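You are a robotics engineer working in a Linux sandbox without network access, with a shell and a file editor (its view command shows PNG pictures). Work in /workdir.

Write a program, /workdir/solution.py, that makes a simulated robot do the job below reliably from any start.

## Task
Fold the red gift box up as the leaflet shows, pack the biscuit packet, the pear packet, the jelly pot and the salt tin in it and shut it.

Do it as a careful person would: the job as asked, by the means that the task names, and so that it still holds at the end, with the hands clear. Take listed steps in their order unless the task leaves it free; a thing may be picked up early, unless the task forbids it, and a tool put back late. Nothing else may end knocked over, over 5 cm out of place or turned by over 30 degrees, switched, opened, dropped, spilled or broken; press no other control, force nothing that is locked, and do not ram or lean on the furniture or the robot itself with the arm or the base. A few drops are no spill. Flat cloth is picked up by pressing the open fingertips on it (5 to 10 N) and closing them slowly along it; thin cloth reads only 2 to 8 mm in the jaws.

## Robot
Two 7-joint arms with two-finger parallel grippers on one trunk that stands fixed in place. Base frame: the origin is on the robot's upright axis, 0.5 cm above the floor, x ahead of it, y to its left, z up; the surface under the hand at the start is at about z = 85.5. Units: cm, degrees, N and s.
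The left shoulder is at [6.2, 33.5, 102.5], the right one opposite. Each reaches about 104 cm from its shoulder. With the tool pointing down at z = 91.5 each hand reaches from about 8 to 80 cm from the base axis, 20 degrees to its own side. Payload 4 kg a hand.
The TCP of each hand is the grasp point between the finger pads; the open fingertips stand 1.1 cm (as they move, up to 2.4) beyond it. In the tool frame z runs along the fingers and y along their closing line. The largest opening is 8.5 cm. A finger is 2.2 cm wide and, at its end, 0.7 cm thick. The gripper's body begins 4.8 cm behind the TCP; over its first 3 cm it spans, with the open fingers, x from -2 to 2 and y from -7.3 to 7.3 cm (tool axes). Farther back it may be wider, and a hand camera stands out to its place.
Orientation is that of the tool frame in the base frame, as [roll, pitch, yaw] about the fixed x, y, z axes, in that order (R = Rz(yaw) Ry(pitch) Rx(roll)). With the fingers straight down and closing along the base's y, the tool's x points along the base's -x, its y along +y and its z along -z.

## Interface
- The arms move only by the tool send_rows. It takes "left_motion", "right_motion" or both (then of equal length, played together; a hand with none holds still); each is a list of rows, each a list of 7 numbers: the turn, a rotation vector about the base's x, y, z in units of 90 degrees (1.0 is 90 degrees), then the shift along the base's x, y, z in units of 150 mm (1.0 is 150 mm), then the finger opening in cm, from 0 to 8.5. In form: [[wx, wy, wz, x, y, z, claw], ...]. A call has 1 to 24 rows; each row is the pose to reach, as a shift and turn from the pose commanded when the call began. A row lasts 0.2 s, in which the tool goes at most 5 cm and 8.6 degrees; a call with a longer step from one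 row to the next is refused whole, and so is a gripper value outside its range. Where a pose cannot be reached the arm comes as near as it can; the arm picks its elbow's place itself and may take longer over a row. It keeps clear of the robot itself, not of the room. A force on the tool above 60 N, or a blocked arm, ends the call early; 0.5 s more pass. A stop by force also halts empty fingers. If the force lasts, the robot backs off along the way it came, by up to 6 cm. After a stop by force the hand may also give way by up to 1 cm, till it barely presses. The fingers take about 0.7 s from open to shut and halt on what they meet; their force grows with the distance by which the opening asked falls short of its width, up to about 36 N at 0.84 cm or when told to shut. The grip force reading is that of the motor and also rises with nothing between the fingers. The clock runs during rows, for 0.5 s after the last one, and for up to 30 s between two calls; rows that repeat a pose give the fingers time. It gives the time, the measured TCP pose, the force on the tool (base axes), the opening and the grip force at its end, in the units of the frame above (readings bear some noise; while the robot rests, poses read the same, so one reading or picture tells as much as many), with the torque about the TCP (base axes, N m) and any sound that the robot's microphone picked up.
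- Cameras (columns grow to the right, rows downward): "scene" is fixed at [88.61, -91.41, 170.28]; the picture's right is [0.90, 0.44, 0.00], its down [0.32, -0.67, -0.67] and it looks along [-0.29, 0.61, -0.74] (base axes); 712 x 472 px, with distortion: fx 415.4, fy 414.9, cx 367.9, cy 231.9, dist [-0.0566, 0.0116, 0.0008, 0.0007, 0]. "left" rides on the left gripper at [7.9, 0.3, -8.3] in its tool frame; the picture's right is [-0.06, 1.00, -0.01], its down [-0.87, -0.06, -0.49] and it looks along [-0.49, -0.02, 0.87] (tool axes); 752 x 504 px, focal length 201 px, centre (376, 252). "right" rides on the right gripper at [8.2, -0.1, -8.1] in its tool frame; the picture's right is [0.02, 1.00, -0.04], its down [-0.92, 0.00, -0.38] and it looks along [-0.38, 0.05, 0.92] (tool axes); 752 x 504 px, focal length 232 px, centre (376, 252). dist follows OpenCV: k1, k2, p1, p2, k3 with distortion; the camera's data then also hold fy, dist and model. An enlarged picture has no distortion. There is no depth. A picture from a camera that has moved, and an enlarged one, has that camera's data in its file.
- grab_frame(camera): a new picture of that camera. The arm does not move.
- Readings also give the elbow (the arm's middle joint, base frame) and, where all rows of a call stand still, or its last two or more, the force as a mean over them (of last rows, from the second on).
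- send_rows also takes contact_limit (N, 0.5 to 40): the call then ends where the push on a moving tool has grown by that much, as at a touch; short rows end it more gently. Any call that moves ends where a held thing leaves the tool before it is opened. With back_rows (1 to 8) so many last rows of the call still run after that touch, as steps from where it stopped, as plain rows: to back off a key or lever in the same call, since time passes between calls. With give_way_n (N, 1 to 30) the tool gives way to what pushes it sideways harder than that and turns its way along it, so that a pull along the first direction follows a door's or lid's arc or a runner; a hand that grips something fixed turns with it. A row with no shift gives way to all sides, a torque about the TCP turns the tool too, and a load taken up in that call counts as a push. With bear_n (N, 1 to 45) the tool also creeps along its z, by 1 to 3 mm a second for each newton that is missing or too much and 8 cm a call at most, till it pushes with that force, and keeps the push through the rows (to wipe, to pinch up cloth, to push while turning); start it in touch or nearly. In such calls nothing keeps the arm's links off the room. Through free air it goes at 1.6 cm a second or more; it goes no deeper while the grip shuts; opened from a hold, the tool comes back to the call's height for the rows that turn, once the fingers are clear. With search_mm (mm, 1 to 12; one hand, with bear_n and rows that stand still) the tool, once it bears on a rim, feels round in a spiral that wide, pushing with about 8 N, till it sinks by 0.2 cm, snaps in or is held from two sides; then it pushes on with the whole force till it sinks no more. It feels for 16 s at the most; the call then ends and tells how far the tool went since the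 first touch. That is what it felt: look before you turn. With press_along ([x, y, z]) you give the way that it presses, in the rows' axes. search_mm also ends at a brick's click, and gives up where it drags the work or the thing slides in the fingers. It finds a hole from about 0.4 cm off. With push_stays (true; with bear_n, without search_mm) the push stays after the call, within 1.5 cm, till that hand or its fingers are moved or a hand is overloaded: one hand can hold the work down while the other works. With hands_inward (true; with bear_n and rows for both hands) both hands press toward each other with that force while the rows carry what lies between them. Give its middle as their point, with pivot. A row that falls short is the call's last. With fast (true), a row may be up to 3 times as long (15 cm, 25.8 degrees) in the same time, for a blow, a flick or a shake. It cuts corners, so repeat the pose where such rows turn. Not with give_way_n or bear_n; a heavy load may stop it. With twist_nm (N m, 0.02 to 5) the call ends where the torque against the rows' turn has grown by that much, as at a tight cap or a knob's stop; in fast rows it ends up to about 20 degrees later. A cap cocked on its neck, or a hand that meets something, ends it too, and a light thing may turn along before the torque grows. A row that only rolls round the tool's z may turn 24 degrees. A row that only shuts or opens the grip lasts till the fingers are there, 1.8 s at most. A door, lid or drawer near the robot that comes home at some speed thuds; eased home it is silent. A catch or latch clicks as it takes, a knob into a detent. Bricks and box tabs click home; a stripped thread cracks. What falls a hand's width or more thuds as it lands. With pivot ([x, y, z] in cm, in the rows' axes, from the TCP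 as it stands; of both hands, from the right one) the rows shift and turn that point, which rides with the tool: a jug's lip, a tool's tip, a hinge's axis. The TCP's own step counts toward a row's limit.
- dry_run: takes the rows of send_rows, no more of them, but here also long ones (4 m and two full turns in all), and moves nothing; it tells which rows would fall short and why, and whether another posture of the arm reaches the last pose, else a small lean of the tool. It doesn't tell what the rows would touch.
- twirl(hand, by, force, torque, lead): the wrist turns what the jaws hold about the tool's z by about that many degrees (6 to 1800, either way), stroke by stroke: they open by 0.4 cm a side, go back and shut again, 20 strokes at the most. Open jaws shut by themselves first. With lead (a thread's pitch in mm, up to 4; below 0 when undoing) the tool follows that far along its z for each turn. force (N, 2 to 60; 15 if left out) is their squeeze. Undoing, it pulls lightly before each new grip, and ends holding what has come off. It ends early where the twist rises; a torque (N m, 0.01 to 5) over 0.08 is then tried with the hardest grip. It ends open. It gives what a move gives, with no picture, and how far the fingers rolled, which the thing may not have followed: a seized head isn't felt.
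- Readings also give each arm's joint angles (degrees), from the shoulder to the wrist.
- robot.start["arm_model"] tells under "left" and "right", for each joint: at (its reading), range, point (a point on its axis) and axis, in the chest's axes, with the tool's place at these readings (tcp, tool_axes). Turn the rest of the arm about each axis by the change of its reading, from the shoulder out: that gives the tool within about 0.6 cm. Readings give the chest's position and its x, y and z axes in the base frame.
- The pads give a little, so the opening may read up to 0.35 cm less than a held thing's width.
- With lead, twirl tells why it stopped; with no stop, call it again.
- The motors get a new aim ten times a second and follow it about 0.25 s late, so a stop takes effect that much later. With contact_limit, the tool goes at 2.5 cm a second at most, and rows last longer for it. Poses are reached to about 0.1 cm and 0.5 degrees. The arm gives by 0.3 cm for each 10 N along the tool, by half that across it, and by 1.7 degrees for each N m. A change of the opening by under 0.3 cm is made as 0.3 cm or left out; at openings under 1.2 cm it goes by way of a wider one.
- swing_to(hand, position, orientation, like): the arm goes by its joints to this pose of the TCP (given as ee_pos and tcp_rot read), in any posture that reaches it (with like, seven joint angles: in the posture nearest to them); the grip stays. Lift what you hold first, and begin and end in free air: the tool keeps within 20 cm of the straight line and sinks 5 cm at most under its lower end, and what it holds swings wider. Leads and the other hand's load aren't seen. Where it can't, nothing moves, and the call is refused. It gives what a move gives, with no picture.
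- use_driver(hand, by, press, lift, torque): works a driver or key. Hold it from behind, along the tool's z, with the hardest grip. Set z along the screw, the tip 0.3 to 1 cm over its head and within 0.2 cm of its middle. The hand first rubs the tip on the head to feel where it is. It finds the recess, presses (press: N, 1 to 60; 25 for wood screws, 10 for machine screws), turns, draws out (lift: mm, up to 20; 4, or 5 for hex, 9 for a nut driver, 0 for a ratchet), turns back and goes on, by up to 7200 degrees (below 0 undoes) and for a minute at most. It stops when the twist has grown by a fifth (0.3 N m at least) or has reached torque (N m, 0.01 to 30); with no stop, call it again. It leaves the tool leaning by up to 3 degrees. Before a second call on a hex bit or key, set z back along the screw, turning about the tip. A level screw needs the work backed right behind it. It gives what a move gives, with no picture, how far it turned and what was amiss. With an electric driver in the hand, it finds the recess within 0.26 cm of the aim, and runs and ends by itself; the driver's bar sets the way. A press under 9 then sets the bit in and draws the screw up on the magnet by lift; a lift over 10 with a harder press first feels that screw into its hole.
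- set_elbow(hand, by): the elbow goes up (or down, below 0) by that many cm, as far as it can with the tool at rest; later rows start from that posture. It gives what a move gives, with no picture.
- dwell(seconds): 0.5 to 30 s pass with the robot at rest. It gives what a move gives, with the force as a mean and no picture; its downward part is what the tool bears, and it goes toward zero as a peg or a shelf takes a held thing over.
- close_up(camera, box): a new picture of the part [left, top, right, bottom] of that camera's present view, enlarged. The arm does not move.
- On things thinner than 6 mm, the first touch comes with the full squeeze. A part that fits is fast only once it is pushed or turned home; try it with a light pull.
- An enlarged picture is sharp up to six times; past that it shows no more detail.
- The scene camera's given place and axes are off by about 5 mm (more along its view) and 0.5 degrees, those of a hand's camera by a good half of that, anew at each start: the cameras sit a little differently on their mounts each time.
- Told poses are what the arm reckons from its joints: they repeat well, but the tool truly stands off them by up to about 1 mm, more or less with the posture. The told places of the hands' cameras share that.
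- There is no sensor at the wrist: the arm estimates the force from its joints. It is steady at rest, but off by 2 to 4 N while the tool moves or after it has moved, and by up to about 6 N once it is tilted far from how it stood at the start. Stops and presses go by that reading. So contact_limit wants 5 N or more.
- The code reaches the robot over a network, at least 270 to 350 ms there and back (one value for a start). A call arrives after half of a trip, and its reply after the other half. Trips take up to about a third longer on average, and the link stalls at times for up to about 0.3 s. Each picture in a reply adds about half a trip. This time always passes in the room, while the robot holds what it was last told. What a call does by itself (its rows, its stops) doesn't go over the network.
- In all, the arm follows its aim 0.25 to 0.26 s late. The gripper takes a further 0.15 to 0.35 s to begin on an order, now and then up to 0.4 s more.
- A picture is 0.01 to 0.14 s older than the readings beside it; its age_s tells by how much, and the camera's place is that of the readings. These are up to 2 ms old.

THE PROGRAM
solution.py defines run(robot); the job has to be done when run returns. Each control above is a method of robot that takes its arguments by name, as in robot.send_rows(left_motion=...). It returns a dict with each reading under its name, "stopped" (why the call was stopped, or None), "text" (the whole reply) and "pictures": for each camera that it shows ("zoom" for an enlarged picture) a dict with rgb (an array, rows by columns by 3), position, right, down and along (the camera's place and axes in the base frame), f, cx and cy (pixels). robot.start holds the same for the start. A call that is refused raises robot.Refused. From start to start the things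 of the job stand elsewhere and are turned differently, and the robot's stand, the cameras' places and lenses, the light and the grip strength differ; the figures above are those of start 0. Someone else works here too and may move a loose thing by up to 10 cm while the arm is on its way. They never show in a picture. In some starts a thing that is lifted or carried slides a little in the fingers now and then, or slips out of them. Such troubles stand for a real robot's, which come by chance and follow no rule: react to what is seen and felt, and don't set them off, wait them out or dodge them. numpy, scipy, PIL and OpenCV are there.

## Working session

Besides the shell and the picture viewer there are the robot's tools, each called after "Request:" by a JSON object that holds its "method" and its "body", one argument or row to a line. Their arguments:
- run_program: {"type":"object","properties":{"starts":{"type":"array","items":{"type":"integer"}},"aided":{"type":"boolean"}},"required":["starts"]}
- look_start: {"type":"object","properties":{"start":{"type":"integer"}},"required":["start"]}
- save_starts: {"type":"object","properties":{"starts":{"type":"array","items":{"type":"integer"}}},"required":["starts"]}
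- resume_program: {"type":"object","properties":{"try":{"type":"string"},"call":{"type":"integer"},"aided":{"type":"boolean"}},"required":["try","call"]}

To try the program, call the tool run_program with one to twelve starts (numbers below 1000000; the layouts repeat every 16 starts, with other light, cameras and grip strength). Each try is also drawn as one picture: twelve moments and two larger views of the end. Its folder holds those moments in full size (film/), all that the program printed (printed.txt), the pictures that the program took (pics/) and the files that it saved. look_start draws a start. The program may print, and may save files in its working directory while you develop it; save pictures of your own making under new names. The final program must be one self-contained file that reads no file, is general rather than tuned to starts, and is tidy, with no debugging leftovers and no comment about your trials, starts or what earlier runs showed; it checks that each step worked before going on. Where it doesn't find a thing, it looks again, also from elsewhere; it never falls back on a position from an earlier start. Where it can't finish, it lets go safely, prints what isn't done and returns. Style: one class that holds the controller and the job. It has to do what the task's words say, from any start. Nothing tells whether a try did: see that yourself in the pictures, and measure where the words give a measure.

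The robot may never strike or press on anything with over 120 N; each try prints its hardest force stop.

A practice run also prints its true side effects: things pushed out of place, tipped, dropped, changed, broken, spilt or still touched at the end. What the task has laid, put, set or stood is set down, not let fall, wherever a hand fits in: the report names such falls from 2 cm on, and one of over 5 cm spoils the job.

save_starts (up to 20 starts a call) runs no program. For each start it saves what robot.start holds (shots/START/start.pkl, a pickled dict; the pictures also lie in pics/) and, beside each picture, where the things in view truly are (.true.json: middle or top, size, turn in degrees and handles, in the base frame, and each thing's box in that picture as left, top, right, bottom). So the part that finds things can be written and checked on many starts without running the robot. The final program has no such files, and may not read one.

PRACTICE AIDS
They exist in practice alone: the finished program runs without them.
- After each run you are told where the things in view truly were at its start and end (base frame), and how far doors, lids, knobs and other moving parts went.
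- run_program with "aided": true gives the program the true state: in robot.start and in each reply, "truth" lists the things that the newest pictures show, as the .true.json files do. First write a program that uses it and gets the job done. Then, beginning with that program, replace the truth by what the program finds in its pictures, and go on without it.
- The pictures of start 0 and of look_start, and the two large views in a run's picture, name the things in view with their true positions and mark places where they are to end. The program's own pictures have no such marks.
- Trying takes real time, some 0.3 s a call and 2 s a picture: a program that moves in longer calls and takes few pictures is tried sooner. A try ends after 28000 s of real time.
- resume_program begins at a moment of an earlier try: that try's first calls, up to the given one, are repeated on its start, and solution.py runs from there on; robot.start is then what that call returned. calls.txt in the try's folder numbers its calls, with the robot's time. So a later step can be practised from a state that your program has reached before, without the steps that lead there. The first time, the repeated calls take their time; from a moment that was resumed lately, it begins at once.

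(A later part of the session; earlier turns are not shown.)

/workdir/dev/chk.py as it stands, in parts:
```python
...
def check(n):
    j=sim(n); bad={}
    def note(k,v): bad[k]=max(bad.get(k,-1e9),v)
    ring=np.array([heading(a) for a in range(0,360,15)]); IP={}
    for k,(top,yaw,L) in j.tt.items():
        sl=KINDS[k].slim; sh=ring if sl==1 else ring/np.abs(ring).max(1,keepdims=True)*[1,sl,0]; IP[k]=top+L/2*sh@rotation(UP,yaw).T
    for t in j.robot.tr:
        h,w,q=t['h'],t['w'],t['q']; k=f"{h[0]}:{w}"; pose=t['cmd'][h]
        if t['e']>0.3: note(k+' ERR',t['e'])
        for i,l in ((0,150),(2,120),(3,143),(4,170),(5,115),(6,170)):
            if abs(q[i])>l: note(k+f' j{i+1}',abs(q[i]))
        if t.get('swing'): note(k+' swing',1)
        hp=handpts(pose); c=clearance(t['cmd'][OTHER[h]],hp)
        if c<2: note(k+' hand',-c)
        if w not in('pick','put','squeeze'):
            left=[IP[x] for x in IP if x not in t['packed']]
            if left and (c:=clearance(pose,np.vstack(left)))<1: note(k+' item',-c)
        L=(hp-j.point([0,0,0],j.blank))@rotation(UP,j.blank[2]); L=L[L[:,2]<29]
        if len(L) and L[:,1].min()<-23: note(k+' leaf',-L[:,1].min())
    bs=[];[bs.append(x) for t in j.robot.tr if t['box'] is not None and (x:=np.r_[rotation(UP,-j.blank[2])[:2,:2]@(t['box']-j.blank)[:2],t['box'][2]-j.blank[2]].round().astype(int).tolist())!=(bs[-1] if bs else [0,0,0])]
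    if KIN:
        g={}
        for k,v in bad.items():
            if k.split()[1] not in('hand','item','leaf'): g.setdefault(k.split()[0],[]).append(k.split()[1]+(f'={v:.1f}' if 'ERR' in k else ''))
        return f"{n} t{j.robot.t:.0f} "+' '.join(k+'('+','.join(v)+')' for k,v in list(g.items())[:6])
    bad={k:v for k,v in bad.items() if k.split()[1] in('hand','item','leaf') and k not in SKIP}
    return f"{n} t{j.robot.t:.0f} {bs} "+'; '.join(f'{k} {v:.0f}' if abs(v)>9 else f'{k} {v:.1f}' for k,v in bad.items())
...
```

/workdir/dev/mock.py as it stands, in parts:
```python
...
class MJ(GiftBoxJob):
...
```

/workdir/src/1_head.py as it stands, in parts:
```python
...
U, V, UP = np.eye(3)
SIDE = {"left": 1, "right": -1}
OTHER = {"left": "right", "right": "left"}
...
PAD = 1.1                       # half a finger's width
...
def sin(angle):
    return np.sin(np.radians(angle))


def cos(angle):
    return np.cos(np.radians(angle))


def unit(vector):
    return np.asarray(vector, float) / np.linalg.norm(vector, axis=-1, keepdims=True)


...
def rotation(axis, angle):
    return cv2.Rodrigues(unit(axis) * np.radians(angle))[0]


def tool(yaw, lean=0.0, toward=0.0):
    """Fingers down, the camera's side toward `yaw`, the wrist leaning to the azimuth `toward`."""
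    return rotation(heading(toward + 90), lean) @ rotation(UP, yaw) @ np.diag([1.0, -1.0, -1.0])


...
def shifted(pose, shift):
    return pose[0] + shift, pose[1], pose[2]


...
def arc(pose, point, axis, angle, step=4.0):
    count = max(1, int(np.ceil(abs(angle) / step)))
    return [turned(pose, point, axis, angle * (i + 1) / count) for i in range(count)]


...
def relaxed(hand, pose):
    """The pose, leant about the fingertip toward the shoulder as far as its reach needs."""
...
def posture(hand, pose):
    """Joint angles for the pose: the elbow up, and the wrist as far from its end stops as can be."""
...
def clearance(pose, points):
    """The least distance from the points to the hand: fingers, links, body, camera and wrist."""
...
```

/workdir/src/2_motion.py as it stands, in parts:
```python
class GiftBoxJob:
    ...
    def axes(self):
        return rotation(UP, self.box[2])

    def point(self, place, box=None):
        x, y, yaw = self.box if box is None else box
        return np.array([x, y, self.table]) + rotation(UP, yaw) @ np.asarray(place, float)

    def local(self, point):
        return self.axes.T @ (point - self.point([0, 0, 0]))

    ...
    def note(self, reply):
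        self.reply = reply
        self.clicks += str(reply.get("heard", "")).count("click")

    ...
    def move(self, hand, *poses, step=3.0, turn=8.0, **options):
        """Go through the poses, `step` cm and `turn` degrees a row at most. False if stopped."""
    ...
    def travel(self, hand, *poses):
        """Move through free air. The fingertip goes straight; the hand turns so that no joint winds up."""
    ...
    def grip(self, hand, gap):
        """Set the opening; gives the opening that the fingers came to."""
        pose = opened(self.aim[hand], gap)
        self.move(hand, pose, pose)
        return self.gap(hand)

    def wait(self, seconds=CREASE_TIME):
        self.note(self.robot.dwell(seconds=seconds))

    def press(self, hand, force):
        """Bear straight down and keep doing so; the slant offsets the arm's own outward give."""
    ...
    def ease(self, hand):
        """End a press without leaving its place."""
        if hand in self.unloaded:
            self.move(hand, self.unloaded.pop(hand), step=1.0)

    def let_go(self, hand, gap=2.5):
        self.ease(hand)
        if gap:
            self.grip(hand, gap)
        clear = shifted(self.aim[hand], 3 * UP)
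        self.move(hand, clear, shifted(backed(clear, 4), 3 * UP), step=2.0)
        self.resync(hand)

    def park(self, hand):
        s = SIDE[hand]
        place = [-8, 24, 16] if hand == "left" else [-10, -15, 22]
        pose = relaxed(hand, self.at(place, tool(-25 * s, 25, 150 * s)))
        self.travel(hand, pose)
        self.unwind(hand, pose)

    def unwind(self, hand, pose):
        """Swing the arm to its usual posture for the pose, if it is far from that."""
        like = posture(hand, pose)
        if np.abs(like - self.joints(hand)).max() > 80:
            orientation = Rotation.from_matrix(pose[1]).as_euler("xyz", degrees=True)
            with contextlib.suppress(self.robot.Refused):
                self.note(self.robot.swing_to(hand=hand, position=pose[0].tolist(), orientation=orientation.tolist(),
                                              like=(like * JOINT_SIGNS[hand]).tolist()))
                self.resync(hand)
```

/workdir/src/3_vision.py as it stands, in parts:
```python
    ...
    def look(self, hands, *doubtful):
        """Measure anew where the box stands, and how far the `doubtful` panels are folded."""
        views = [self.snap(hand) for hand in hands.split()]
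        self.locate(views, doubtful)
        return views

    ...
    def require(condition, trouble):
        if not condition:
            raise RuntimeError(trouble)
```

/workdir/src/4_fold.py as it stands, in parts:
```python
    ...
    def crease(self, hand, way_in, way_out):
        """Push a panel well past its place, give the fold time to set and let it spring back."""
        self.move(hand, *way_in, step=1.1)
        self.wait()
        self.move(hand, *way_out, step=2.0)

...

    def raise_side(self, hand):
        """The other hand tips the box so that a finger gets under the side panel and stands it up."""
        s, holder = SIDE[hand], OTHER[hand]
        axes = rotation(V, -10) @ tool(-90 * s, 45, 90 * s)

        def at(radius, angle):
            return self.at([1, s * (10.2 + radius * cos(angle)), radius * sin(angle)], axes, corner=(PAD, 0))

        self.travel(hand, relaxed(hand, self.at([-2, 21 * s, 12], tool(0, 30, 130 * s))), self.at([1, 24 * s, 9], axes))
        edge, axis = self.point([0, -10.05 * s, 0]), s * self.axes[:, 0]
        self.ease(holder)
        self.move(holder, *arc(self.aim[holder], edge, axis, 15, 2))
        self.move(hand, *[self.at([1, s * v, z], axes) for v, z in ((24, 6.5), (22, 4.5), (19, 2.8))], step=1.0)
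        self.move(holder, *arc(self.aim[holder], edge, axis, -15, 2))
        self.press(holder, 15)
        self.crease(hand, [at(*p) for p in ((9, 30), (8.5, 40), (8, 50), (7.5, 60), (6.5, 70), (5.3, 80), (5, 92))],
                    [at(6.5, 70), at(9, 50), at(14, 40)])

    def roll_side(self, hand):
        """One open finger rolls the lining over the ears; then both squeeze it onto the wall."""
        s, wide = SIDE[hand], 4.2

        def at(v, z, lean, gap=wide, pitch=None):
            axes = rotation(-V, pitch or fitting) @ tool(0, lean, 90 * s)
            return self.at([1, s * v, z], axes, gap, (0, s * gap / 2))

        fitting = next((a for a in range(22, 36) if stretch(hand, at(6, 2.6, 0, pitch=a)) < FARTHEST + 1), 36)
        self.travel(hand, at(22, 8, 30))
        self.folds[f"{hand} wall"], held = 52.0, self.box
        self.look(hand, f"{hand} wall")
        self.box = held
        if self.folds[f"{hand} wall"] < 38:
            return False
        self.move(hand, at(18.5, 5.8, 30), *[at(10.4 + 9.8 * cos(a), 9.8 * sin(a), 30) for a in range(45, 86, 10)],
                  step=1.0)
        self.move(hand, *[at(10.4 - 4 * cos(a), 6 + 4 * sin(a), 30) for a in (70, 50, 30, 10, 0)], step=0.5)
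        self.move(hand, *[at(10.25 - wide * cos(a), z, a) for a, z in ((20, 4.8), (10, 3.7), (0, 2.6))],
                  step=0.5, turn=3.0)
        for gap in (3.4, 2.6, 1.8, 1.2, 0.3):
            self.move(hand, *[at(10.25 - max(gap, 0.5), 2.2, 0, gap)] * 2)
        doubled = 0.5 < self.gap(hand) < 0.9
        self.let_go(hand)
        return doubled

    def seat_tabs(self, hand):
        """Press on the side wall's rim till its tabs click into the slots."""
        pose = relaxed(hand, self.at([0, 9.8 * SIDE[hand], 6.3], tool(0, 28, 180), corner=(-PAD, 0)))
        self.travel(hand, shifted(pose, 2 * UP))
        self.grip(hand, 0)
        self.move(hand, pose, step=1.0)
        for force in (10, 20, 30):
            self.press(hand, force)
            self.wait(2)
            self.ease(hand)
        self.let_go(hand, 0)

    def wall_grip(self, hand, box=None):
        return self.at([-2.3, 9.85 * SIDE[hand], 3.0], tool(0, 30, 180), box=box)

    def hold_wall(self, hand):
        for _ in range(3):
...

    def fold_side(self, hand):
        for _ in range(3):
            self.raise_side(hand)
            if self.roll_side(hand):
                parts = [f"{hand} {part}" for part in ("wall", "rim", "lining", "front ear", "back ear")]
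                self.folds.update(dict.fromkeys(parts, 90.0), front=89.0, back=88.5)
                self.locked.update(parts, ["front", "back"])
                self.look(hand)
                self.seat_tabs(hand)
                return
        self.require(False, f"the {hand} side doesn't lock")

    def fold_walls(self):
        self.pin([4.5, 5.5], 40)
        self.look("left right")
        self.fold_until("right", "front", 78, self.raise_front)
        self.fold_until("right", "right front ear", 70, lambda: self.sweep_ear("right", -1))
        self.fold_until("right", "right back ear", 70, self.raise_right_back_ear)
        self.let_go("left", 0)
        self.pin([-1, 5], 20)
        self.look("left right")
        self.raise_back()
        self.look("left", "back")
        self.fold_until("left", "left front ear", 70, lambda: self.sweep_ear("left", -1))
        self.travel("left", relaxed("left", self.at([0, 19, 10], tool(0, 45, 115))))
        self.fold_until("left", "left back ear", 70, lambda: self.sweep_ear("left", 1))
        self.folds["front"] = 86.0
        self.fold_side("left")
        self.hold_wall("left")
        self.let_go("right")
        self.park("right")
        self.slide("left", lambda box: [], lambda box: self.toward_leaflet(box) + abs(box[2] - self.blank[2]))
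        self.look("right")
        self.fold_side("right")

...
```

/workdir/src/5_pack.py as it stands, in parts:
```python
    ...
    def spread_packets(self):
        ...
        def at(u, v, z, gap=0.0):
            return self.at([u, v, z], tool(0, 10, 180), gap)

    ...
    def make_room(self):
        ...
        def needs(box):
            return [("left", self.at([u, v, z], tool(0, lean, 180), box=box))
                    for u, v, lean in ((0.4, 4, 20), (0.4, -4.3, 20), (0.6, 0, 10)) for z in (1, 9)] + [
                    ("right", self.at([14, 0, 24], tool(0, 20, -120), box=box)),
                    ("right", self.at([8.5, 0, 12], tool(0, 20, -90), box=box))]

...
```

View /workdir/start0/pics/000_scene.png

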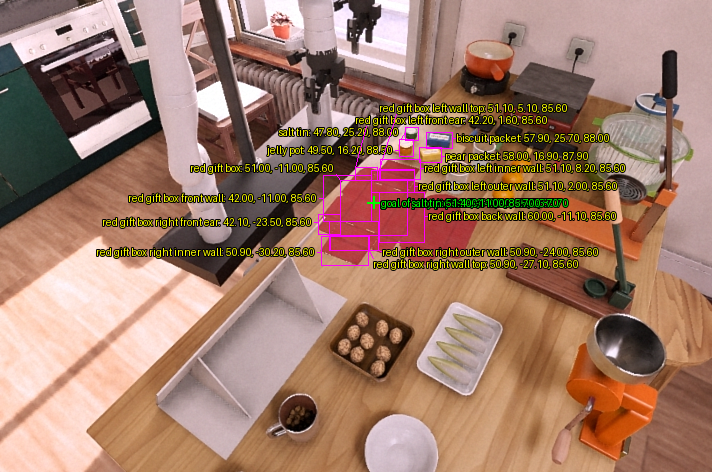

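```bash
cd /workdir && ./build && cd dev && time OMP_NUM_THREADS=1 python3 chk.py && KIN=0 OMP_NUM_THREADS=1 python3 chk.py
```

```text
0 t764 r:park(swing) r:lower_lid(j1,j3) r:tuck_in(j1,j3)
1 t779 r:raise_side(j4,ERR=7.0,j1,j7,j3) r:park(j3,swing) r:roll_side(j1,j4,ERR=0.4) r:seat_tabs(j3) r:let_go(j3)
2 t778 r:park(swing,j1,j3) r:fold_wing(j3) r:hold_wall(j3,j1) r:slide(j1,j3) r:let_go(j1,j3)
3 t791 r:raise_side(j4,ERR=7.3,j1,j7) r:park(j4,ERR=10.0,j5,j7,j6,swing,j3) r:roll_side(j1,j4,ERR=1.4) r:seat_tabs(j3) r:let_go(j3)
4 t788 r:park(j3,swing)
5 t792 l:raise_side(j5) l:roll_side(j7,ERR=28.7,j3,j6) l:let_go(ERR=29.0,j3,j6,j7) l:seat_tabs(ERR=11.7,j3,j6,j7) r:park(swing)
6 t818 r:park(swing) l:fold_wing(j1,j3) l:fold_tuck(j1,j3) l:sight_things(j1,j3) l:pick(j1,j3) l:squeeze(j1,j3)
7 t774 
8 t773 r:park(swing)
9 t765 r:park(j3,swing)
10 t787 r:raise_side(j4,ERR=5.7,j5) r:park(j3,swing,j1) r:roll_side(j5,ERR=8.1,j4,j6,j1) r:let_go(j1,j6,j3) r:seat_tabs(j1,j3)
11 t796 r:let_go(j3) r:park(j3,swing)
12 t759 r:raise_back(j6,ERR=0.5)
13 t770 r:park(j3,swing)
14 t789 r:park(j3,swing) l:spread_packets(ERR=0.7) l:lid_angle(ERR=3.3,j3,j5,j6) r:lower_lid(j1,j3) r:tuck_in(j1,j3) l:tuck_in(ERR=11.2,j3,j5,j6)
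15 t791 
0 t764 [[0,11,0],[0,2,0]] r:park leaf 23; r:pry hand 0.1; r:raise_front hand 0.8; r:pry leaf 23; l:sweep_ear item 0.2; l:raise_side item -0.0; l:roll_side item -0.2; r:raise_side leaf 42; r:roll_side leaf 36; l:put hand -0.4; l:tuck_in hand -0.9; r:tuck_in hand -1.2; l:lid_angle hand 0.2; l:press_lid hand 0.5
1 t779 [[0,11,0],[1,11,15],[3,7,15]] r:park leaf 23; r:pry hand 0.1; r:raise_front hand 0.8; r:pry leaf 23; l:raise_side item -0.8; r:raise_side leaf 42; r:roll_side leaf 35; l:put hand -0.6; l:tuck_in hand -0.9; r:tuck_in hand -1.2; l:press_lid hand 0.5; l:lid_angle hand 0.1
2 t778 [[0,11,0],[1,11,-5],[3,2,-30]] r:park leaf 23; r:pry hand 0.1; r:raise_front hand 0.8; r:pry leaf 23; l:sweep_ear item -0.4; l:raise_side item -1.0; l:roll_side item -0.8; r:raise_side leaf 42; r:roll_side leaf 36; l:put hand -0.5; l:tuck_in hand -0.9; r:tuck_in hand -1.2; l:press_lid hand 0.5; l:lid_angle hand 0.1
3 t791 [[0,11,0],[0,11,40],[0,11,-5]] r:park leaf 48; r:pry hand 0.3; r:raise_front hand 1.1; r:pry leaf 23; r:raise_side leaf 42; r:roll_side leaf 37; l:put hand -0.6; l:tuck_in hand -0.9; r:tuck_in hand -1.2; l:press_lid hand 0.5; l:lid_angle hand -0.0
4 t788 [[0,11,0],[-1,11,-5],[1,11,20],[-3,11,-20]] l:park hand -1.3; r:park leaf 23; r:pry hand 0.1; r:raise_front hand 0.8; r:pry leaf 23; r:raise_side leaf 42; r:roll_side leaf 36; r:fold_wing leaf 23; l:put hand -0.5; l:tuck_in hand -0.9; r:tuck_in hand -1.2; l:press_lid hand 0.5; l:lid_angle hand 0.1
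5 t792 [[2,11,0],[1,11,-5],[0,4,-10]] r:park leaf 23; r:pry hand 0.1; r:raise_front hand 0.8; r:pry leaf 23; l:sweep_ear item 0.4; l:sweep_ear hand -1.3; l:raise_side item -0.9; l:roll_side item -0.2; r:raise_side leaf 42; r:roll_side leaf 36; r:fold_wing leaf 23; l:put hand -0.5; l:tuck_in hand -0.9; r:tuck_in hand -1.2; l:lid_angle hand 0.5; l:press_lid hand 0.7
6 t818 [[1,11,0],[0,4,-5]] r:park leaf 23; r:pry hand 0.1; r:raise_front hand 0.8; r:pry leaf 23; r:raise_side leaf 42; r:roll_side leaf 36; l:put hand -0.5; l:spread_packets hand -1.6; l:tuck_in hand -0.9; r:tuck_in hand -1.2; l:lid_angle hand 0.0; l:press_lid hand 0.5
7 t774 [[1,11,0],[-2,3,-5]] r:park leaf 23; r:pry hand 0.1; r:raise_front hand 0.8; r:pry leaf 23; l:sweep_ear item -0.9; r:raise_side leaf 42; r:roll_side leaf 36; l:put hand -0.6; l:tuck_in hand -0.9; r:tuck_in hand -1.2; l:press_lid hand 0.5; l:lid_angle hand 0.1
8 t773 [[2,11,0],[1,11,0],[2,11,0],[2,9,-5]] l:park hand -0.2; r:park leaf 23; r:pry hand 0.1; r:raise_front hand 0.8; r:pry leaf 23; r:raise_side leaf 42; r:roll_side leaf 36; l:put hand -0.5; l:tuck_in hand -0.9; r:tuck_in hand -1.2; l:lid_angle hand 0.6; l:press_lid hand 0.7
9 t765 [[0,11,0],[1,4,0]] r:park leaf 23; r:pry hand 0.1; r:raise_front hand 0.8; r:pry leaf 23; l:sweep_ear item -0.3; l:roll_side item -0.3; r:raise_side leaf 42; r:roll_side leaf 36; l:put hand -0.5; l:tuck_in hand -0.9; r:tuck_in hand -1.2; l:lid_angle hand 0.4; l:press_lid hand 0.5
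10 t787 [[0,11,0],[0,11,40],[-1,8,30]] r:park leaf 23; r:pry hand 0.3; r:raise_front hand 0.9; r:pry leaf 23; r:raise_side leaf 42; r:roll_side leaf 43; l:put hand -0.4; l:tuck_in hand -0.9; r:tuck_in hand -1.2; l:press_lid hand 0.5; l:lid_angle hand 0.3
11 t796 [[2,11,0],[1,11,-10],[1,11,0],[5,10,-40]] l:park hand 0.6; r:survey hand -0.9; r:park leaf 23; r:pry hand 0.1; r:raise_front hand 0.8; r:pry leaf 23; r:raise_side leaf 42; r:roll_side leaf 36; r:fold_wing leaf 24; l:put hand -0.6; l:tuck_in hand -0.9; r:tuck_in hand -1.2; l:press_lid hand 0.5; l:lid_angle hand 0.3
12 t759 [[1,11,0],[3,4,0]] r:park leaf 23; r:pry hand 0.1; r:raise_front hand 0.8; r:pry leaf 23; r:raise_side leaf 42; r:roll_side leaf 36; l:put hand -0.7; l:tuck_in hand -0.9; r:tuck_in hand -1.2; l:lid_angle hand 0.5; l:press_lid hand 0.5
13 t770 [[0,11,0],[1,11,20],[-4,7,-10]] r:park leaf 23; r:pry hand 0.1; r:raise_front hand 0.8; r:pry leaf 23; r:raise_side leaf 42; r:roll_side leaf 36; l:put hand -0.6; l:tuck_in hand -0.9; r:tuck_in hand -1.2; l:press_lid hand 0.5; l:lid_angle hand 0.1
14 t789 [[0,11,0],[-1,9,40],[-3,11,-20]] r:park leaf 23; r:pry hand 0.1; r:raise_front hand -0.2; r:pry leaf 23; r:raise_side leaf 42; r:roll_side leaf 36; l:put hand -0.7; l:tuck_in hand -0.9; r:tuck_in hand -1.2; l:press_lid hand 0.5; l:lid_angle hand 0.2
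15 t791 [[1,11,0],[1,11,-10],[0,11,-5],[-2,6,-30]] r:park leaf 23; r:pry hand 0.1; r:raise_front hand 0.8; r:pry leaf 23; r:raise_side leaf 42; r:roll_side leaf 36; r:fold_wing leaf 24; l:put hand -0.5; l:tuck_in hand -0.9; r:tuck_in hand -1.2; l:press_lid hand 0.5; l:lid_angle hand 0.1
real	0m38.312s
user	1m14.421s
sys	0m0.291s
```

```bash
cd /workdir && cat runs/042_start0/log.txt | cut -c1-170 | sed -e 's/ J\[[^]]*\]//' | sed -n 60,215p
```

```text
54 raise_back/travel r[10.2,-9.9,7.2] F[2,1,2] g6.05 D71
55 _run_module_as_main/raise_back r[8.4,-9.8,2.5] F[2,1,1] g6.05 D68
56 raise_back/grip r[8.2,-9.7,1.9] F[1,2,0] g0.22 D68
57 _run_module_as_main/raise_back r[5.3,-9.8,2.7] F[-3,1,0] g0.22 D32 BW=62
58 raise_back/wait
59 _run_module_as_main/raise_back r[6.7,-9.8,2.8] F[-5,0,0] g0.22 D49 BW=33
60 raise_back/grip r[6.6,-9.9,3.3] F[-2,0,0] g6.01 D49 BW=28
61 _run_module_as_main/raise_back r[5.5,-9.8,8.3] F[0,0,0] g6.01 D50
62 raise_back/look
63 raise_back/look
LOOK [0.04, -0.04, 0.59] moved [-0.1, 0.2, -0.8] [('BW', 28, 28.2)]
64 raise_back/travel r[9.2,-9.9,7.9] F[0,1,1] g6.01 D71
65 _run_module_as_main/raise_back r[7.2,-9.8,3.2] F[1,-1,1] g6.01 D67
66 raise_back/grip r[7.0,-9.9,2.7] F[1,0,1] g0.22 D67
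67 let_go/ease l[-1.0,3.9,0.8] F[2,0,6] g0.0 D50
68 raise_back/let_go l[-1.1,6.4,9.7] F[2,2,3] g0.0 D51
69 park/travel l[-8.0,24.0,18.1] F[0,0,1] g0.0 D45
70 _run_module_as_main/raise_back r[4.1,-9.8,2.1] F[1,0,1] g0.22 D31 BW=92
71 raise_back/press r[4.1,-9.8,2.0] F[-1,-1,26] g0.22 D30 RO=2
72 _run_module_as_main/look
LOOK [0.28, 0.24, 0.78] moved [-0.2, -0.1, -1.2] [('BW', 90, 91.8)]
73 sweep_ear/travel l[-10.4,11.3,9.0] F[0,0,1] g0.0 D43 box[0.3,0.2,0.8]t0
74 sweep_ear/crease l[-2.0,8.3,2.7] F[0,0,1] g0.0 D48 FW=91 LFE=129 box[0.3,0.2,0.8]t0
75 sweep_ear/crease l[-3.0,6.7,2.7] F[2,-1,1] g0.0 D48 FW=84 LFE=152 box[0.3,0.2,0.8]t0
76 crease/wait FW=81 box[0.3,0.2,0.8]t0
77 sweep_ear/crease l[-3.7,13.7,9.1] F[-1,1,1] g0.0 D47 LFE=89 box[0.3,0.2,0.8]t0
78 _run_module_as_main/look box[0.3,0.2,0.8]t0
LOOK [0.39, -0.01, 1.13] moved [-0.1, 0.3, -0.3] [('LFE', 98, 89.2)]
79 _run_module_as_main/travel l[0.0,18.9,9.9] F[2,2,2] g0.0 D40 box[0.4,-0.0,1.1]t0
80 sweep_ear/travel l[9.1,13.4,9.0] F[0,5,5] g0.0 D48 LW=-2 box[0.4,-0.0,1.1]t1
81 sweep_ear/crease l[2.1,11.9,2.6] F[1,1,2] g0.0 D42 LBE=76 LW=0 box[0.5,-0.1,0.1]t0
82 sweep_ear/crease l[2.9,6.6,2.6] F[-1,-1,1] g0.0 D51 LBE=145 RBE=89 box[0.5,-0.1,0.1]t0
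83 crease/wait box[0.5,-0.1,0.1]t0
84 sweep_ear/crease l[3.6,13.7,9.1] F[0,0,3] g0.0 D43 LFE=72 LBE=98 box[0.5,-0.1,0.1]t0
85 _run_module_as_main/look box[0.5,-0.1,0.1]t0
LOOK [0.14, -0.02, 0.71] moved [0.4, -0.1, -0.6] [('LBE', 90, 97.3)]
86 _run_module_as_main/ease r[4.4,-9.9,1.6] F[1,-1,5] g0.22 D30 BW=90 LBE=86
87 _run_module_as_main r[4.5,-9.9,1.7] F[0,-1,7] g0.22 D32 BW=87
88 raise_side/travel l[1.0,23.9,9.1] F[1,2,1] g0.0 D47 FW=86
89 _run_module_as_main/raise_side r[4.4,-10.3,1.8] F[0,1,4] g0.22 D29 RO=15 box[0.1,-0.3,0.7]t15
90 _run_module_as_main/raise_side l[1.0,19.0,2.8] F[1,3,2] g0.0 D45 box[-0.0,-0.3,0.7]t15
91 _run_module_as_main/raise_side r[4.4,-9.9,1.8] F[-2,-3,8] g0.22 D32 LO=21 RO=3 LT=8 LI=7
92 raise_side/press r[4.4,-9.9,1.7] F[-3,-3,15] g0.22 D32
93 raise_side/crease l[1.1,10.8,4.3] F[2,2,3] g0.0 D46 LFE=90 LO=90 LT=1 LI=1 LBE=90
94 crease/wait
95 raise_side/crease l[1.1,21.6,8.2] F[2,2,4] g0.0 D46
96 roll_side/travel l[1.3,23.8,7.0] F[2,0,3] g4.25 D41 box[-0.1,-0.1,1.7]t0
97 roll_side/look box[-0.1,-0.1,1.7]t0
LOOK [-0.31, -0.04, -2.44] moved [0.2, -0.1, 4.1] [('LO', 47, None)]
98 _run_module_as_main/roll_side l[1.4,13.0,8.8] F[1,0,3] g4.25 D42 LO=85 box[-0.3,-0.0,-2.4]t0
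99 _run_module_as_main/roll_side l[1.3,8.2,5.2] F[2,-1,4] g4.25/1.1 D43 LFE=92 LO=90 LT=79 LI=15 box[-0.4,-0.0,-2.4]t0
100 _run_module_as_main/roll_side l[0.9,8.2,2.6] F[0,-3,2] g4.25 D52 LFE=90 LT=103 LI=32 box[-0.4,-0.0,-2.4]t0
101 _run_module_as_main/roll_side l[1.0,8.6,2.2] F[-1,-3,2] g3.46 D52 LI=42 box[-0.3,-0.0,-2.4]t0
102 _run_module_as_main/roll_side l[1.0,8.9,2.2] F[0,-3,2] g2.56 D51 LI=51 box[-0.3,0.1,-3.4]t0
103 _run_module_as_main/roll_side l[1.0,9.3,2.2] F[1,-4,0] g1.87/1.7 D51 LI=62 box[-0.3,0.1,-3.4]t0
104 _run_module_as_main/roll_side l[1.0,9.5,2.3] F[1,-4,2] g1.48/8.9 D51 LT=87 LI=82 box[-0.3,0.1,-3.4]t0
105 _run_module_as_main/roll_side l[0.9,9.8,2.2] F[-1,-3,2] g0.72 D50 LT=75 LI=105 box[-0.4,0.1,-2.4]t0
106 let_go/grip l[1.0,9.9,2.2] F[0,-2,1] g2.52 D51 LT=83 LI=96 box[-0.3,0.1,-2.4]t0
107 roll_side/let_go l[-0.6,9.9,11.9] F[-1,-2,0] g2.52 D54 box[-0.3,0.1,-2.4]t0
108 _run_module_as_main/look box[-0.3,0.1,-2.4]t0
LOOK [0.15, 0.08, 1.01] moved [-0.5, -0.0, -3.5] []
109 seat_tabs/travel l[0.9,9.8,8.8] F[0,-2,2] g0.0 D50
110 seat_tabs/grip l[0.9,9.8,8.8] F[0,-2,2] g0.0 D50
111 _run_module_as_main/seat_tabs l[1.0,9.8,6.9] F[0,-2,2] g0.0 D49
112 seat_tabs/press l[0.9,9.9,6.4] F[1,-2,5] g0.0 D49 LT=88 LI=91 !heard: click,click
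113 seat_tabs/wait
114 seat_tabs/ease l[0.9,9.9,6.4] F[0,-2,3] g0.0 D49
115 seat_tabs/press l[0.9,9.9,6.4] F[1,-2,16] g0.0 D48
116 seat_tabs/wait
117 seat_tabs/ease l[0.9,9.9,6.4] F[0,-2,5] g0.0 D49
118 seat_tabs/press l[0.9,9.9,6.4] F[1,-2,23] g0.0 D48 LT=94 LI=87
119 seat_tabs/wait
120 seat_tabs/ease l[0.9,9.9,6.4] F[0,-3,8] g0.0 D49
121 seat_tabs/let_go l[-1.3,10.1,15.5] F[0,-1,2] g0.0 D52 BW=89
122 hold_wall/travel l[-4.3,9.9,10.1] F[0,-1,1] g2.99 D47
123 hold_wall/look
LOOK [0.05, 0.02, 1.1] moved [0.1, 0.1, -0.1] []
124 _run_module_as_main/hold_wall l[-2.3,9.8,3.1] F[0,-2,1] g2.99 D45
125 hold_wall/grip l[-2.2,9.9,3.0] F[0,-1,1] g0.68 D45
126 hold_wall/press l[-2.2,9.9,3.0] F[1,0,10] g0.68 D45
127 let_go/ease r[4.4,-9.8,1.7] F[-1,0,4] g0.22 D32
128 let_go/grip r[4.4,-9.8,1.7] F[-1,-1,-1] g2.48 D32
129 _run_module_as_main/let_go r[1.7,-9.9,10.6] F[1,0,-1] g2.48 D34
130 park/travel r[-10.0,-15.0,22.0] F[1,0,0] g0.0 D52
131 slide/ease l[-2.3,9.7,3.0] F[0,-3,2] g0.65 D45
132 _run_module_as_main/slide l[-2.7,20.6,3.0] F[0,-2,0] g0.65 D38 box[-0.3,10.8,1.1]t0
133 slide/press l[-2.3,9.8,3.0] F[1,-2,11] g0.65 D38
134 _run_module_as_main/look
LOOK [-0.08, 0.08, 0.44] moved [-0.1, -0.2, -0.9] [('BW', 87, 87.9)]
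135 raise_side/travel r[1.0,-24.0,9.0] F[2,-1,-1] g0.0 D45
136 raise_side/ease l[-2.4,9.9,3.1] F[0,-2,2] g0.65 D38
137 _run_module_as_main/raise_side l[-2.4,10.8,3.0] F[0,-2,2] g0.65 D33 box[0.0,0.6,1.4]t15
138 _run_module_as_main/raise_side r[1.0,-19.1,2.8] F[1,0,-1] g0.0 D42 box[0.0,0.5,1.4]t15
139 _run_module_as_main/raise_side l[-2.3,9.9,3.1] F[0,-1,2] g0.65 D38 RO=19 RT=8 RI=7
140 raise_side/press l[-2.3,9.9,3.0] F[2,0,13] g0.65 D38
141 raise_side/crease r[1.1,-10.9,4.3] F[0,0,0] g0.0 D42 RO=90 RT=1 RI=1 box[0.0,0.1,1.4]t0
142 crease/wait
143 raise_side/crease r[1.1,-21.7,8.3] F[1,0,-1] g0.0 D45
144 roll_side/travel r[1.4,-23.8,7.1] F[1,1,-1] g4.25 D39
145 roll_side/look
LOOK [-0.14, -0.02, 0.11] moved [0.1, 0.1, 0.3] [('RO', 49, None)]
146 _run_module_as_main/roll_side r[1.3,-13.1,8.9] F[0,-1,-2] g4.25 D39 RO=85 RT=3
147 _run_module_as_main/roll_side r[1.3,-8.3,5.1] F[-1,-2,1] g4.25 D39 RO=90 RT=83 RI=12
148 _run_module_as_main/roll_side r[0.9,-8.2,2.8] F[-2,0,1] g4.25 D45 RT=104 RI=30
149 _run_module_as_main/roll_side r[0.9,-8.6,2.3] F[0,2,0] g3.46/1.1 D44 RI=41
150 _run_module_as_main/roll_side r[1.0,-9.0,2.3] F[-1,0,0] g2.66 D44 RI=50 box[-0.2,-0.1,0.1]t0
151 _run_module_as_main/roll_side r[1.0,-9.3,2.2] F[-1,1,-1] g1.87/1.8 D44 RT=102 RI=60
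152 _run_module_as_main/roll_side r[1.0,-9.6,2.3] F[0,1,0] g1.37/5.4 D44 RT=84 RI=86 box[-0.2,-0.1,0.1]t0
153 _run_module_as_main/roll_side r[1.0,-10.0,2.3] F[-2,-1,4] g0.65 D44 LT=96 RT=73 LI=85 RI=107 box[-0.2,-0.1,0.1]t0
154 let_go/grip r[0.9,-10.0,2.3] F[-1,-1,2] g2.48 D44 RT=83 RI=96 box[-0.2,-0.1,0.1]t0
155 roll_side/let_go r[-0.6,-9.9,12.0] F[0,0,0] g2.48 D47
156 _run_module_as_main/look
LOOK [0.58, 0.18, -0.06] moved [-0.7, -0.3, 0.2] []
157 seat_tabs/travel r[1.0,-9.9,8.8] F[-1,0,1] g0.0 D43 box[0.5,0.2,-0.1]t0
158 seat_tabs/grip r[1.0,-9.9,8.8] F[-1,0,1] g0.0 D43 box[0.5,0.2,-0.1]t0
159 _run_module_as_main/seat_tabs r[1.0,-9.8,6.8] F[0,-1,0] g0.0 D42 box[0.5,0.2,-0.1]t0
160 seat_tabs/press r[1.0,-9.8,6.5] F[0,0,9] g0.0 D42 RT=89 RI=91 box[0.5,0.2,-0.1]t0 !heard: click,click
161 seat_tabs/wait box[0.5,0.2,-0.1]t0
162 seat_tabs/ease r[1.0,-9.8,6.5] F[-1,0,4] g0.0 D42 box[0.5,0.2,-0.1]t0
163 seat_tabs/press r[1.0,-9.8,6.5] F[0,2,18] g0.0 D42 box[0.5,0.2,-0.1]t0
164 seat_tabs/wait box[0.5,0.2,-0.1]t0
165 seat_tabs/ease r[0.9,-9.8,6.5] F[1,1,1] g0.0 D42 box[0.5,0.2,-0.1]t0
166 seat_tabs/press r[0.9,-9.8,6.5] F[-1,1,24] g0.0 D41 RT=91 box[0.5,0.2,-0.1]t0
167 seat_tabs/wait RI=88 box[0.5,0.2,-0.1]t0
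168 seat_tabs/ease r[0.9,-9.8,6.5] F[-2,0,6] g0.0 D42 RT=93 box[0.5,0.2,-0.1]t0
169 seat_tabs/let_go r[-1.0,-9.9,15.9] F[-2,-1,-1] g0.0 D46 FW=89 box[0.5,0.2,-0.1]t0
170 park/travel r[-10.1,-15.0,22.0] F[2,-1,0] g0.0 D54 box[0.5,0.2,-0.1]t0
171 slide/ease l[-1.6,10.2,2.8] F[0,-3,2] g0.65 D38 box[0.5,0.4,-0.1]t0
172 _run_module_as_main/slide l[-0.9,10.6,3.0] F[0,-3,1] g0.65 D38 box[1.3,0.8,0.9]t0
173 slide/press l[-1.6,10.2,2.8] F[0,-2,10] g0.65 D38 box[0.5,0.4,0.6]t0
174 _run_module_as_main/look box[0.5,0.4,0.6]t0
LOOK [0.13, 0.19, 1.07] moved [0.4, 0.2, -0.5] [('LID', -2, 0.2)]
175 fold_wing/travel r[12.2,-18.0,15.8] F[0,-1,-1] g4.57 D62
176 _run_module_as_main/fold_wing r[12.2,-13.6,10.3] F[0,1,0] g4.57 D60
177 _run_module_as_main/fold_wing r[5.3,-7.4,12.3] F[1,-1,-2] g2.99 D55 LID=-3 RW=129
178 fold_wing/crease r[6.0,-7.4,12.3] F[0,1,-2] g1.58 D55 LID=-0 RW=149
179 crease/wait
180 fold_wing/crease r[5.4,-16.6,18.6] F[-1,1,-1] g4.57 D57 RW=88
181 _run_module_as_main/look
LOOK [0.05, 0.23, -0.34] moved [-0.0, -0.1, 1.4] [('RW', 102, 88.4)]
182 hold_wall/travel r[-4.3,-9.8,10.0] F[-1,0,-1] g2.95 D40 box[0.1,0.2,-0.3]t0
183 hold_wall/look box[0.1,0.2,-0.3]t0
LOOK [-0.23, 0.18, 0.01] moved [0.3, 0.1, -0.3] []
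184 _run_module_as_main/hold_wall r[-2.4,-9.8,2.9] F[0,-1,1] g2.99 D39 box[-0.2,0.2,0.0]t0
185 hold_wall/grip r[-2.3,-9.8,3.0] F[-1,2,0] g0.65 D39 box[-0.2,0.2,0.0]t0
186 hold_wall/press r[-2.3,-9.8,2.9] F[-1,2,11] g0.65 D38 box[-0.2,0.2,0.0]t0
187 let_go/ease l[-2.3,10.0,2.8] F[1,-5,2] g0.65 D38 box[-0.2,0.1,0.0]t0
188 let_go/grip l[-2.3,10.1,2.8] F[1,-2,1] g2.52 D38 box[-0.3,0.2,0.0]t0
189 _run_module_as_main/let_go l[-4.3,10.1,12.2] F[1,-3,2] g2.52 D41 box[-0.3,0.2,0.0]t0
190 park/travel l[-8.0,24.0,18.0] F[1,0,1] g0.0 D44 box[-0.3,0.1,0.0]t0
191 slide/ease r[-2.4,-9.9,2.9] F[1,0,2] g0.65 D38 box[-0.4,0.1,0.0]t0
192 _run_module_as_main/slide r[-2.1,-10.0,3.0] F[-1,1,0] g0.65 D39
193 slide/press r[-2.4,-9.8,2.9] F[0,0,11] g0.65 D39 box[-0.4,0.1,0.6]t0
194 _run_module_as_main/look box[-0.4,0.1,0.6]t0
LOOK [0.43, 0.15, 1.13] moved [-0.8, -0.0, -0.6] [('LID', 7, 0.3)]
195 fold_wing/travel l[12.2,17.9,16.0] F[2,2,2] g4.64 D63 box[0.4,0.2,1.1]t0
```

```bash
cd /workdir && cp -r src src_bak1 && python3 - <<'EOF'
import re
def sub(f,a,b):
    s=open(f).read(); assert s.count(a)==1,(f,a,s.count(a)); open(f,'w').write(s.replace(a,b))
def between(f,a,b,new):
    s=open(f).read(); i=s.index(a); j=s.index(b,i) if b else len(s); open(f,'w').write(s[:i]+new+s[j:])
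open('dev/ed.py','w').write('''
def sub(f,a,b):
    f='/workdir/'+f; s=open(f).read(); assert s.count(a)==1,(f,a,s.count(a)); open(f,'w').write(s.replace(a,b))
def between(f,a,b,new):
    f='/workdir/'+f; s=open(f).read(); i=s.index(a); j=s.index(b,i) if b else len(s); open(f,'w').write(s[:i]+new+s[j:])
''')
between('src/2_motion.py','    def park(','    def unwind','''    def park(self, hand):
        """Wait beside the box with the camera on it, and with the upper arm short of upright."""
        s = SIDE[hand]
        v, z = (24, 16) if hand == "left" else (-18, 22)
        poses = [relaxed(hand, self.at([u, v, z], tool(-25 * s, 17 - u, 150 * s))) for u in range(-8, 9)]
        pose = next((pose for pose in poses if posture(hand, pose)[1] > 10), poses[-1])
        self.travel(hand, pose)
        self.unwind(hand, pose)

''')
between('src/4_fold.py','    def raise_side(','    def roll_side','''    def raise_side(self, hand):
        """The other hand tips the box so that a finger gets under the side panel and stands it up."""
        s, holder = SIDE[hand], OTHER[hand]

        def at(radius, angle):
            place = [-0.5, s * (10.2 + radius * cos(angle)), radius * sin(angle)]
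            return relaxed(hand, self.at(place, rotation(V, -10) @ tool(-90 * s, 22, 90 * s), corner=(PAD, 0)))

        self.travel(hand, at(17, 40))
        edge, axis = self.point([0, -10.05 * s, 0]), s * self.axes[:, 0]
        self.ease(holder)
        self.move(holder, *arc(self.aim[holder], edge, axis, 19, 2.5))
        self.move(hand, at(12.8, 27), at(9.6, 18), step=1.2)
        self.move(holder, *arc(self.aim[holder], edge, axis, -19, 2))
        self.press(holder, 15)
        self.crease(hand, [at(9.8, a) for a in range(25, 76, 10)] + [at(5.3, 82), at(5, 92)],
                    [at(9, 75), at(10.5, 50), at(13.5, 40)])

''')
sub('src/4_fold.py','self.travel(hand, at(22, 8, 30))','self.travel(hand, at(20.5, 8.5, 20))')
sub('src/4_fold.py','''        self.move(hand, at(18.5, 5.8, 30), *[at(10.4 + 9.8 * cos(a), 9.8 * sin(a), 30) for a in range(45, 86, 10)],
                  step=1.0)''','''        self.move(hand, at(19.4, 6, 20), *[at(10.4 + 9.8 * cos(a), 9.8 * sin(a), 13 + a / 5) for a in range(45, 86, 10)],
                  step=1.0)''')
between('src/4_fold.py','    def seat_tabs(','    def wall_grip','''    def seat_tabs(self, hand):
        """Press on the side wall's rim till its two tabs have clicked into the slots."""
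        pose = relaxed(hand, self.at([0, 9.8 * SIDE[hand], 6.3], tool(0, 28, 180), corner=(-PAD, 0)))
        self.travel(hand, shifted(pose, 2 * UP))
        self.grip(hand, 0)
        self.move(hand, pose, step=1.0)
        for force in (10, 18, 28):
            self.press(hand, force)
            self.wait(1)
            self.ease(hand)
            if self.clicks >= 2:
                break
        self.let_go(hand, 0)
        return self.clicks >= 2

''')
between('src/4_fold.py','    def fold_side(','    def fold_walls','''    def fold_side(self, hand):
        self.clicks = 0
        self.require(any(self.raise_side(hand) or self.roll_side(hand) for _ in range(3)), f"the {hand} side doesn't roll over")
        parts = [f"{hand} {part}" for part in ("wall", "rim", "lining", "front ear", "back ear")]
        self.folds.update(dict.fromkeys(parts, 90.0), front=89.0, back=88.5)
        self.locked.update(parts, ["front", "back"])
        for _ in range(3):
            self.look(hand)
            if self.seat_tabs(hand):
                return
        self.require(False, f"the {hand} side doesn't lock")

''')
sub('src/5_pack.py','return self.at([u, v, z], tool(0, 10, 180), gap)','return self.at([u, v, z], tool(0, 15, 180), gap)')
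sub('src/5_pack.py','(0.6, 0, 10)) for z','(-2.2, 0, 10)) for z')
sub('dev/chk.py','''        L=(hp-j.point([0,0,0],j.blank))@rotation(UP,j.blank[2]); L=L[L[:,2]<29]
        if len(L) and L[:,1].min()<-23: note(k+' leaf',-L[:,1].min())''','''        if (c:=clearance(pose,ST))<3: note(k+' leaf',-c)''')
sub('dev/chk.py','''    for t in j.robot.tr:
        h,w''','''    F=j.point([*[(-11,-30.7),(1,-33),(-8,-31),(3,-35),(-16,-22.5),(-17,-26),(-6,-31),(-10,-35),(-24,-21.5),(-5,-33),(7,-32),(-28,-20),(-10,-23.5),(-3,-33),(-2,-37),(-8,-34)][n],0],j.blank)
    ST=np.array([F+[15*a,-b,25.5*a] for a in np.linspace(0,1,15) for b in range(0,30,2)])
    for t in j.robot.tr:
        h,w''')
sub('dev/chk.py',"if c<2: note(k+' hand',-c)","if c<1: note(k+' hand',-c)")
EOF
./build && cd dev && OMP_NUM_THREADS=1 python3 chk.py && KIN=0 SKIP="r:pry hand,r:raise_front hand,l:lid_angle hand,l:press_lid hand,l:tuck_in hand" OMP_NUM_THREADS=1 python3 chk.py
```

```text
0 t728 
1 t745 r:raise_side(j4,ERR=0.4) r:park(j3,ERR=3.1,j4,swing) r:seat_tabs(j4,ERR=4.5)
2 t748 r:let_go(j3) r:park(j3,swing)
3 t750 r:raise_side(j4,ERR=0.7) r:park(j3,ERR=3.3,j4,j5,j7,swing) r:seat_tabs(ERR=5.0,j4)
4 t754 
5 t752 r:let_go(j3) r:park(j3,swing)
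6 t728 
7 t748 
8 t733 
9 t734 
10 t745 r:raise_side(j4,ERR=0.7) r:park(j4,ERR=1.4,j5,j7,swing)
11 t763 r:park(swing)
12 t729 r:raise_back(j6,ERR=0.4)
13 t734 r:let_go(j3)
14 t747 l:lid_angle(ERR=3.3,j3,j5,j6) l:tuck_in(ERR=11.2,j3,j5,j6) l:press_lid(ERR=1.1,j3,j5,j6)
15 t766 
0 t728 [[0,11,0],[0,2,0]] l:sweep_ear item 0.2; l:roll_side item -0.5
1 t745 [[0,11,0],[1,11,15],[3,7,15]] 
2 t748 [[0,11,0],[1,11,-5],[3,2,-30]] r:park leaf -2.5; l:sweep_ear item -0.4; r:raise_side leaf -2.7
3 t750 [[0,11,0],[0,11,40],[0,10,25]] 
4 t754 [[0,11,0],[-1,11,-5],[1,11,20],[-3,11,-20]] r:park leaf -0.8; r:pry leaf -0.4; r:sweep_ear leaf -0.6; r:raise_side leaf 2.7; r:roll_side leaf 1.6; r:fold_wing leaf -0.1
5 t752 [[2,11,0],[1,11,-5],[1,0,-35]] l:sweep_ear item 0.4; l:roll_side item -0.4
6 t728 [[1,11,0],[0,4,-5]] 
7 t748 [[1,11,0],[-2,3,-5]] l:sweep_ear item -0.9
8 t733 [[2,11,0],[1,11,0],[2,11,0],[2,9,-5]] l:park hand -0.3; r:park leaf -0.7; r:pry leaf -2.6; r:raise_side leaf -1.3; r:roll_side leaf -0.3
9 t734 [[0,11,0],[1,4,0]] l:sweep_ear item -0.3; l:roll_side item -0.7
10 t745 [[0,11,0],[0,11,40],[-1,8,30]] 
11 t763 [[2,11,0],[1,11,-10],[1,11,0],[5,9,-40]] l:park hand 0.6; r:survey hand -0.9; r:park leaf -1.4; r:pry leaf -2.1; r:raise_side leaf -2.0
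12 t729 [[1,11,0],[3,4,0]] r:park leaf -1.5; r:pry leaf -1.3; r:sweep_ear leaf -2.2; r:raise_side leaf -0.1; r:roll_side leaf -1.5; r:fold_wing leaf -2.3
13 t734 [[0,11,0],[1,11,20],[-3,6,-5]] 
14 t747 [[0,11,0],[-1,9,40],[-3,11,-20]] 
15 t766 [[1,11,0],[1,11,-10],[0,11,-5],[-2,6,-30]] 
```

```bash
cd /workdir && ls shots/4/pics && python3 - <<'EOF'
import cv2,glob,numpy as np
rows=[]
for n in (4,12):
    a=cv2.imread(glob.glob(f'shots/{n}/pics/*scene.png')[0]); b=cv2.imread(glob.glob(f'shots/{n}/pics/*right.png')[0])
    print(a.shape,b.shape)
    c=np.zeros((510,1500,3),np.uint8); c[:min(510,a.shape[0]),:min(740,a.shape[1])]=a[:510,:740]; c[:min(510,b.shape[0]),740:740+min(760,b.shape[1])]=b[:510,:760]; rows.append(c)
cv2.imwrite('pics/m.png',np.vstack(rows))
EOF
```

```text
000_left.json
000_left.png
000_left.true.json
000_right.json
000_right.png
000_right.true.json
000_scene.json
000_scene.png
000_scene.true.json
(472, 712, 3) (504, 752, 3)
(472, 712, 3) (504, 752, 3)
```

View /workdir/pics/m.png

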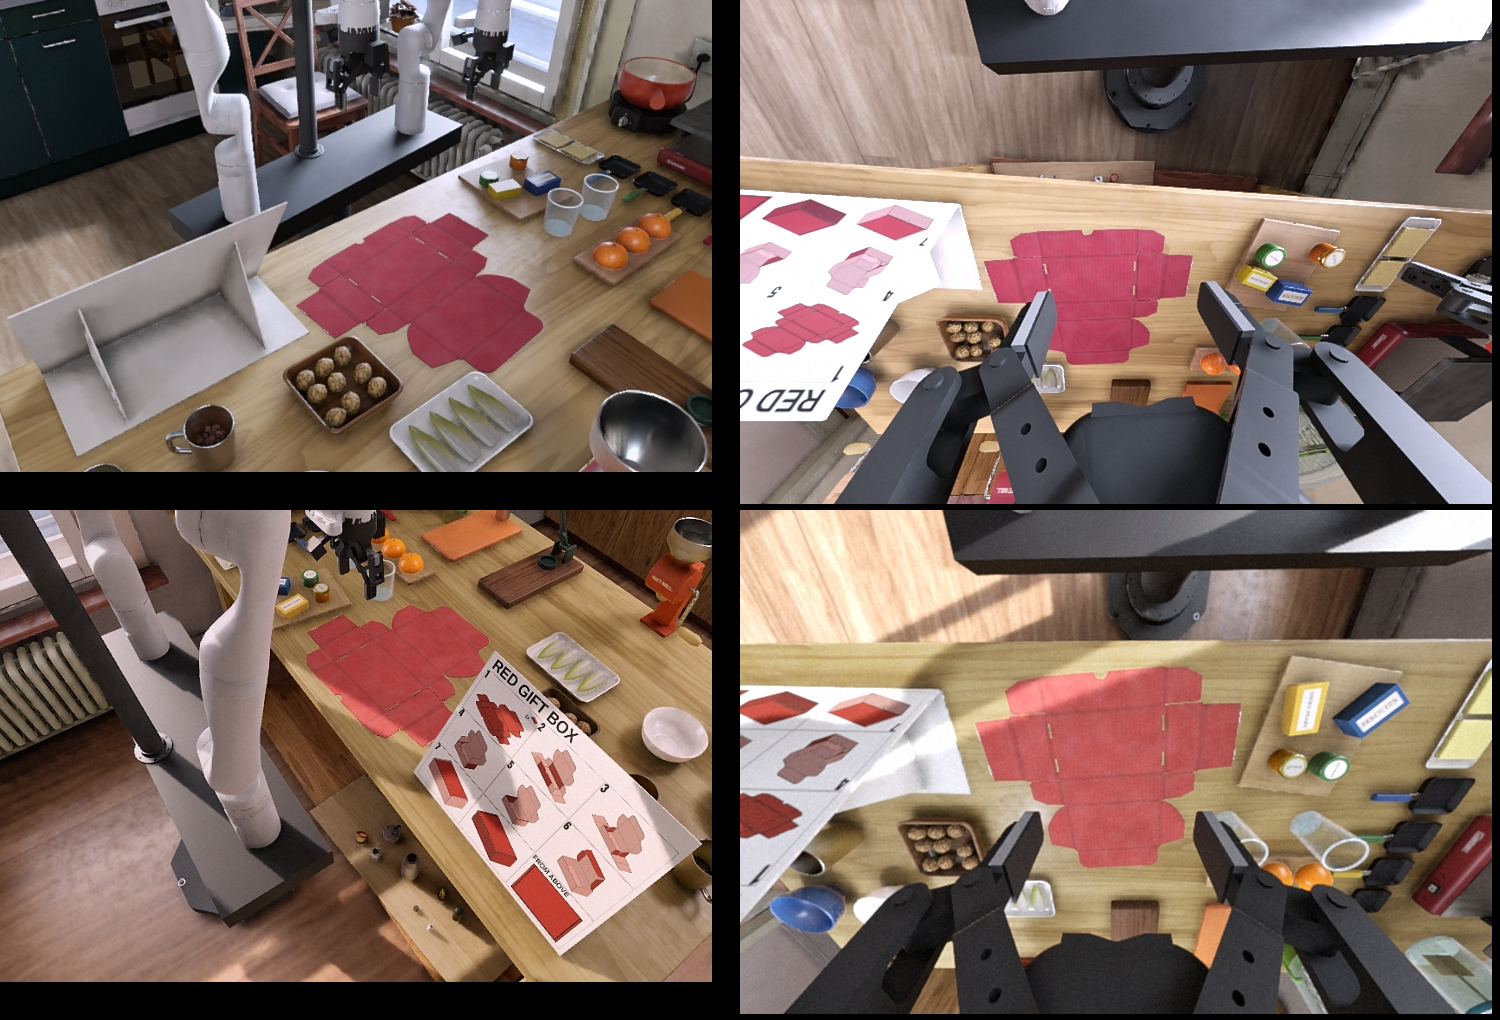

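```bash
cd /workdir/dev && cat > st.py <<'EOF'
from mock import *
def ray(p,px):
    d=np.array([(px[0]-p['cx'])/p['f'],(px[1]-p['cy'])/p['f']])
    if 'dist' in p: d=cv2.undistortPoints(d[None,None],np.eye(3),np.array(p['dist'],float))[0,0]
    return np.array(p['position']),unit(d[0]*np.array(p['right'])+d[1]*np.array(p['down'])+np.array(p['along']))
def tri(a,b):
    s=np.linalg.lstsq(np.c_[a[1],-b[1]],b[0]-a[0],rcond=None)[0]; return a[0]+s[0]*a[1],b[0]+s[1]*b[1]
for n,top,base in ((4,((287,202),(85,420)),((220,206),(242,288))),(12,None,((203,178),(232,283)))):
    j=MJ(n); j.box=j.tb; P=j.robot.start['pictures']
    if top: print([j.local(x).round(1) for x in tri(ray(P['scene'],top[0]),ray(P['right'],top[1]))])
    for b in base:
        o,d=ray(P['right'],b); print(n,j.local(o+d*(j.table-o[2])/d[2]).round(1))
    if n==12:
        o,d=ray(P['scene'],(497,141))
        for z in (25,27,29): print(j.local(o+d*(j.table+z-o[2])/d[2]).round(1))
EOF
python3 st.py
```

```text
[array([ -1.9, -23.4,  25.8]), array([ -2.5, -24. ,  26.1])]
4 [-17.2 -22.6   0. ]
4 [  1.  -24.2   0. ]
12 [-11.4 -25.4   0. ]
12 [  7.7 -27.5   0. ]
[  6.1 -24.7  25. ]
[  4.3 -25.9  27. ]
[  2.5 -27.1  29. ]
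```

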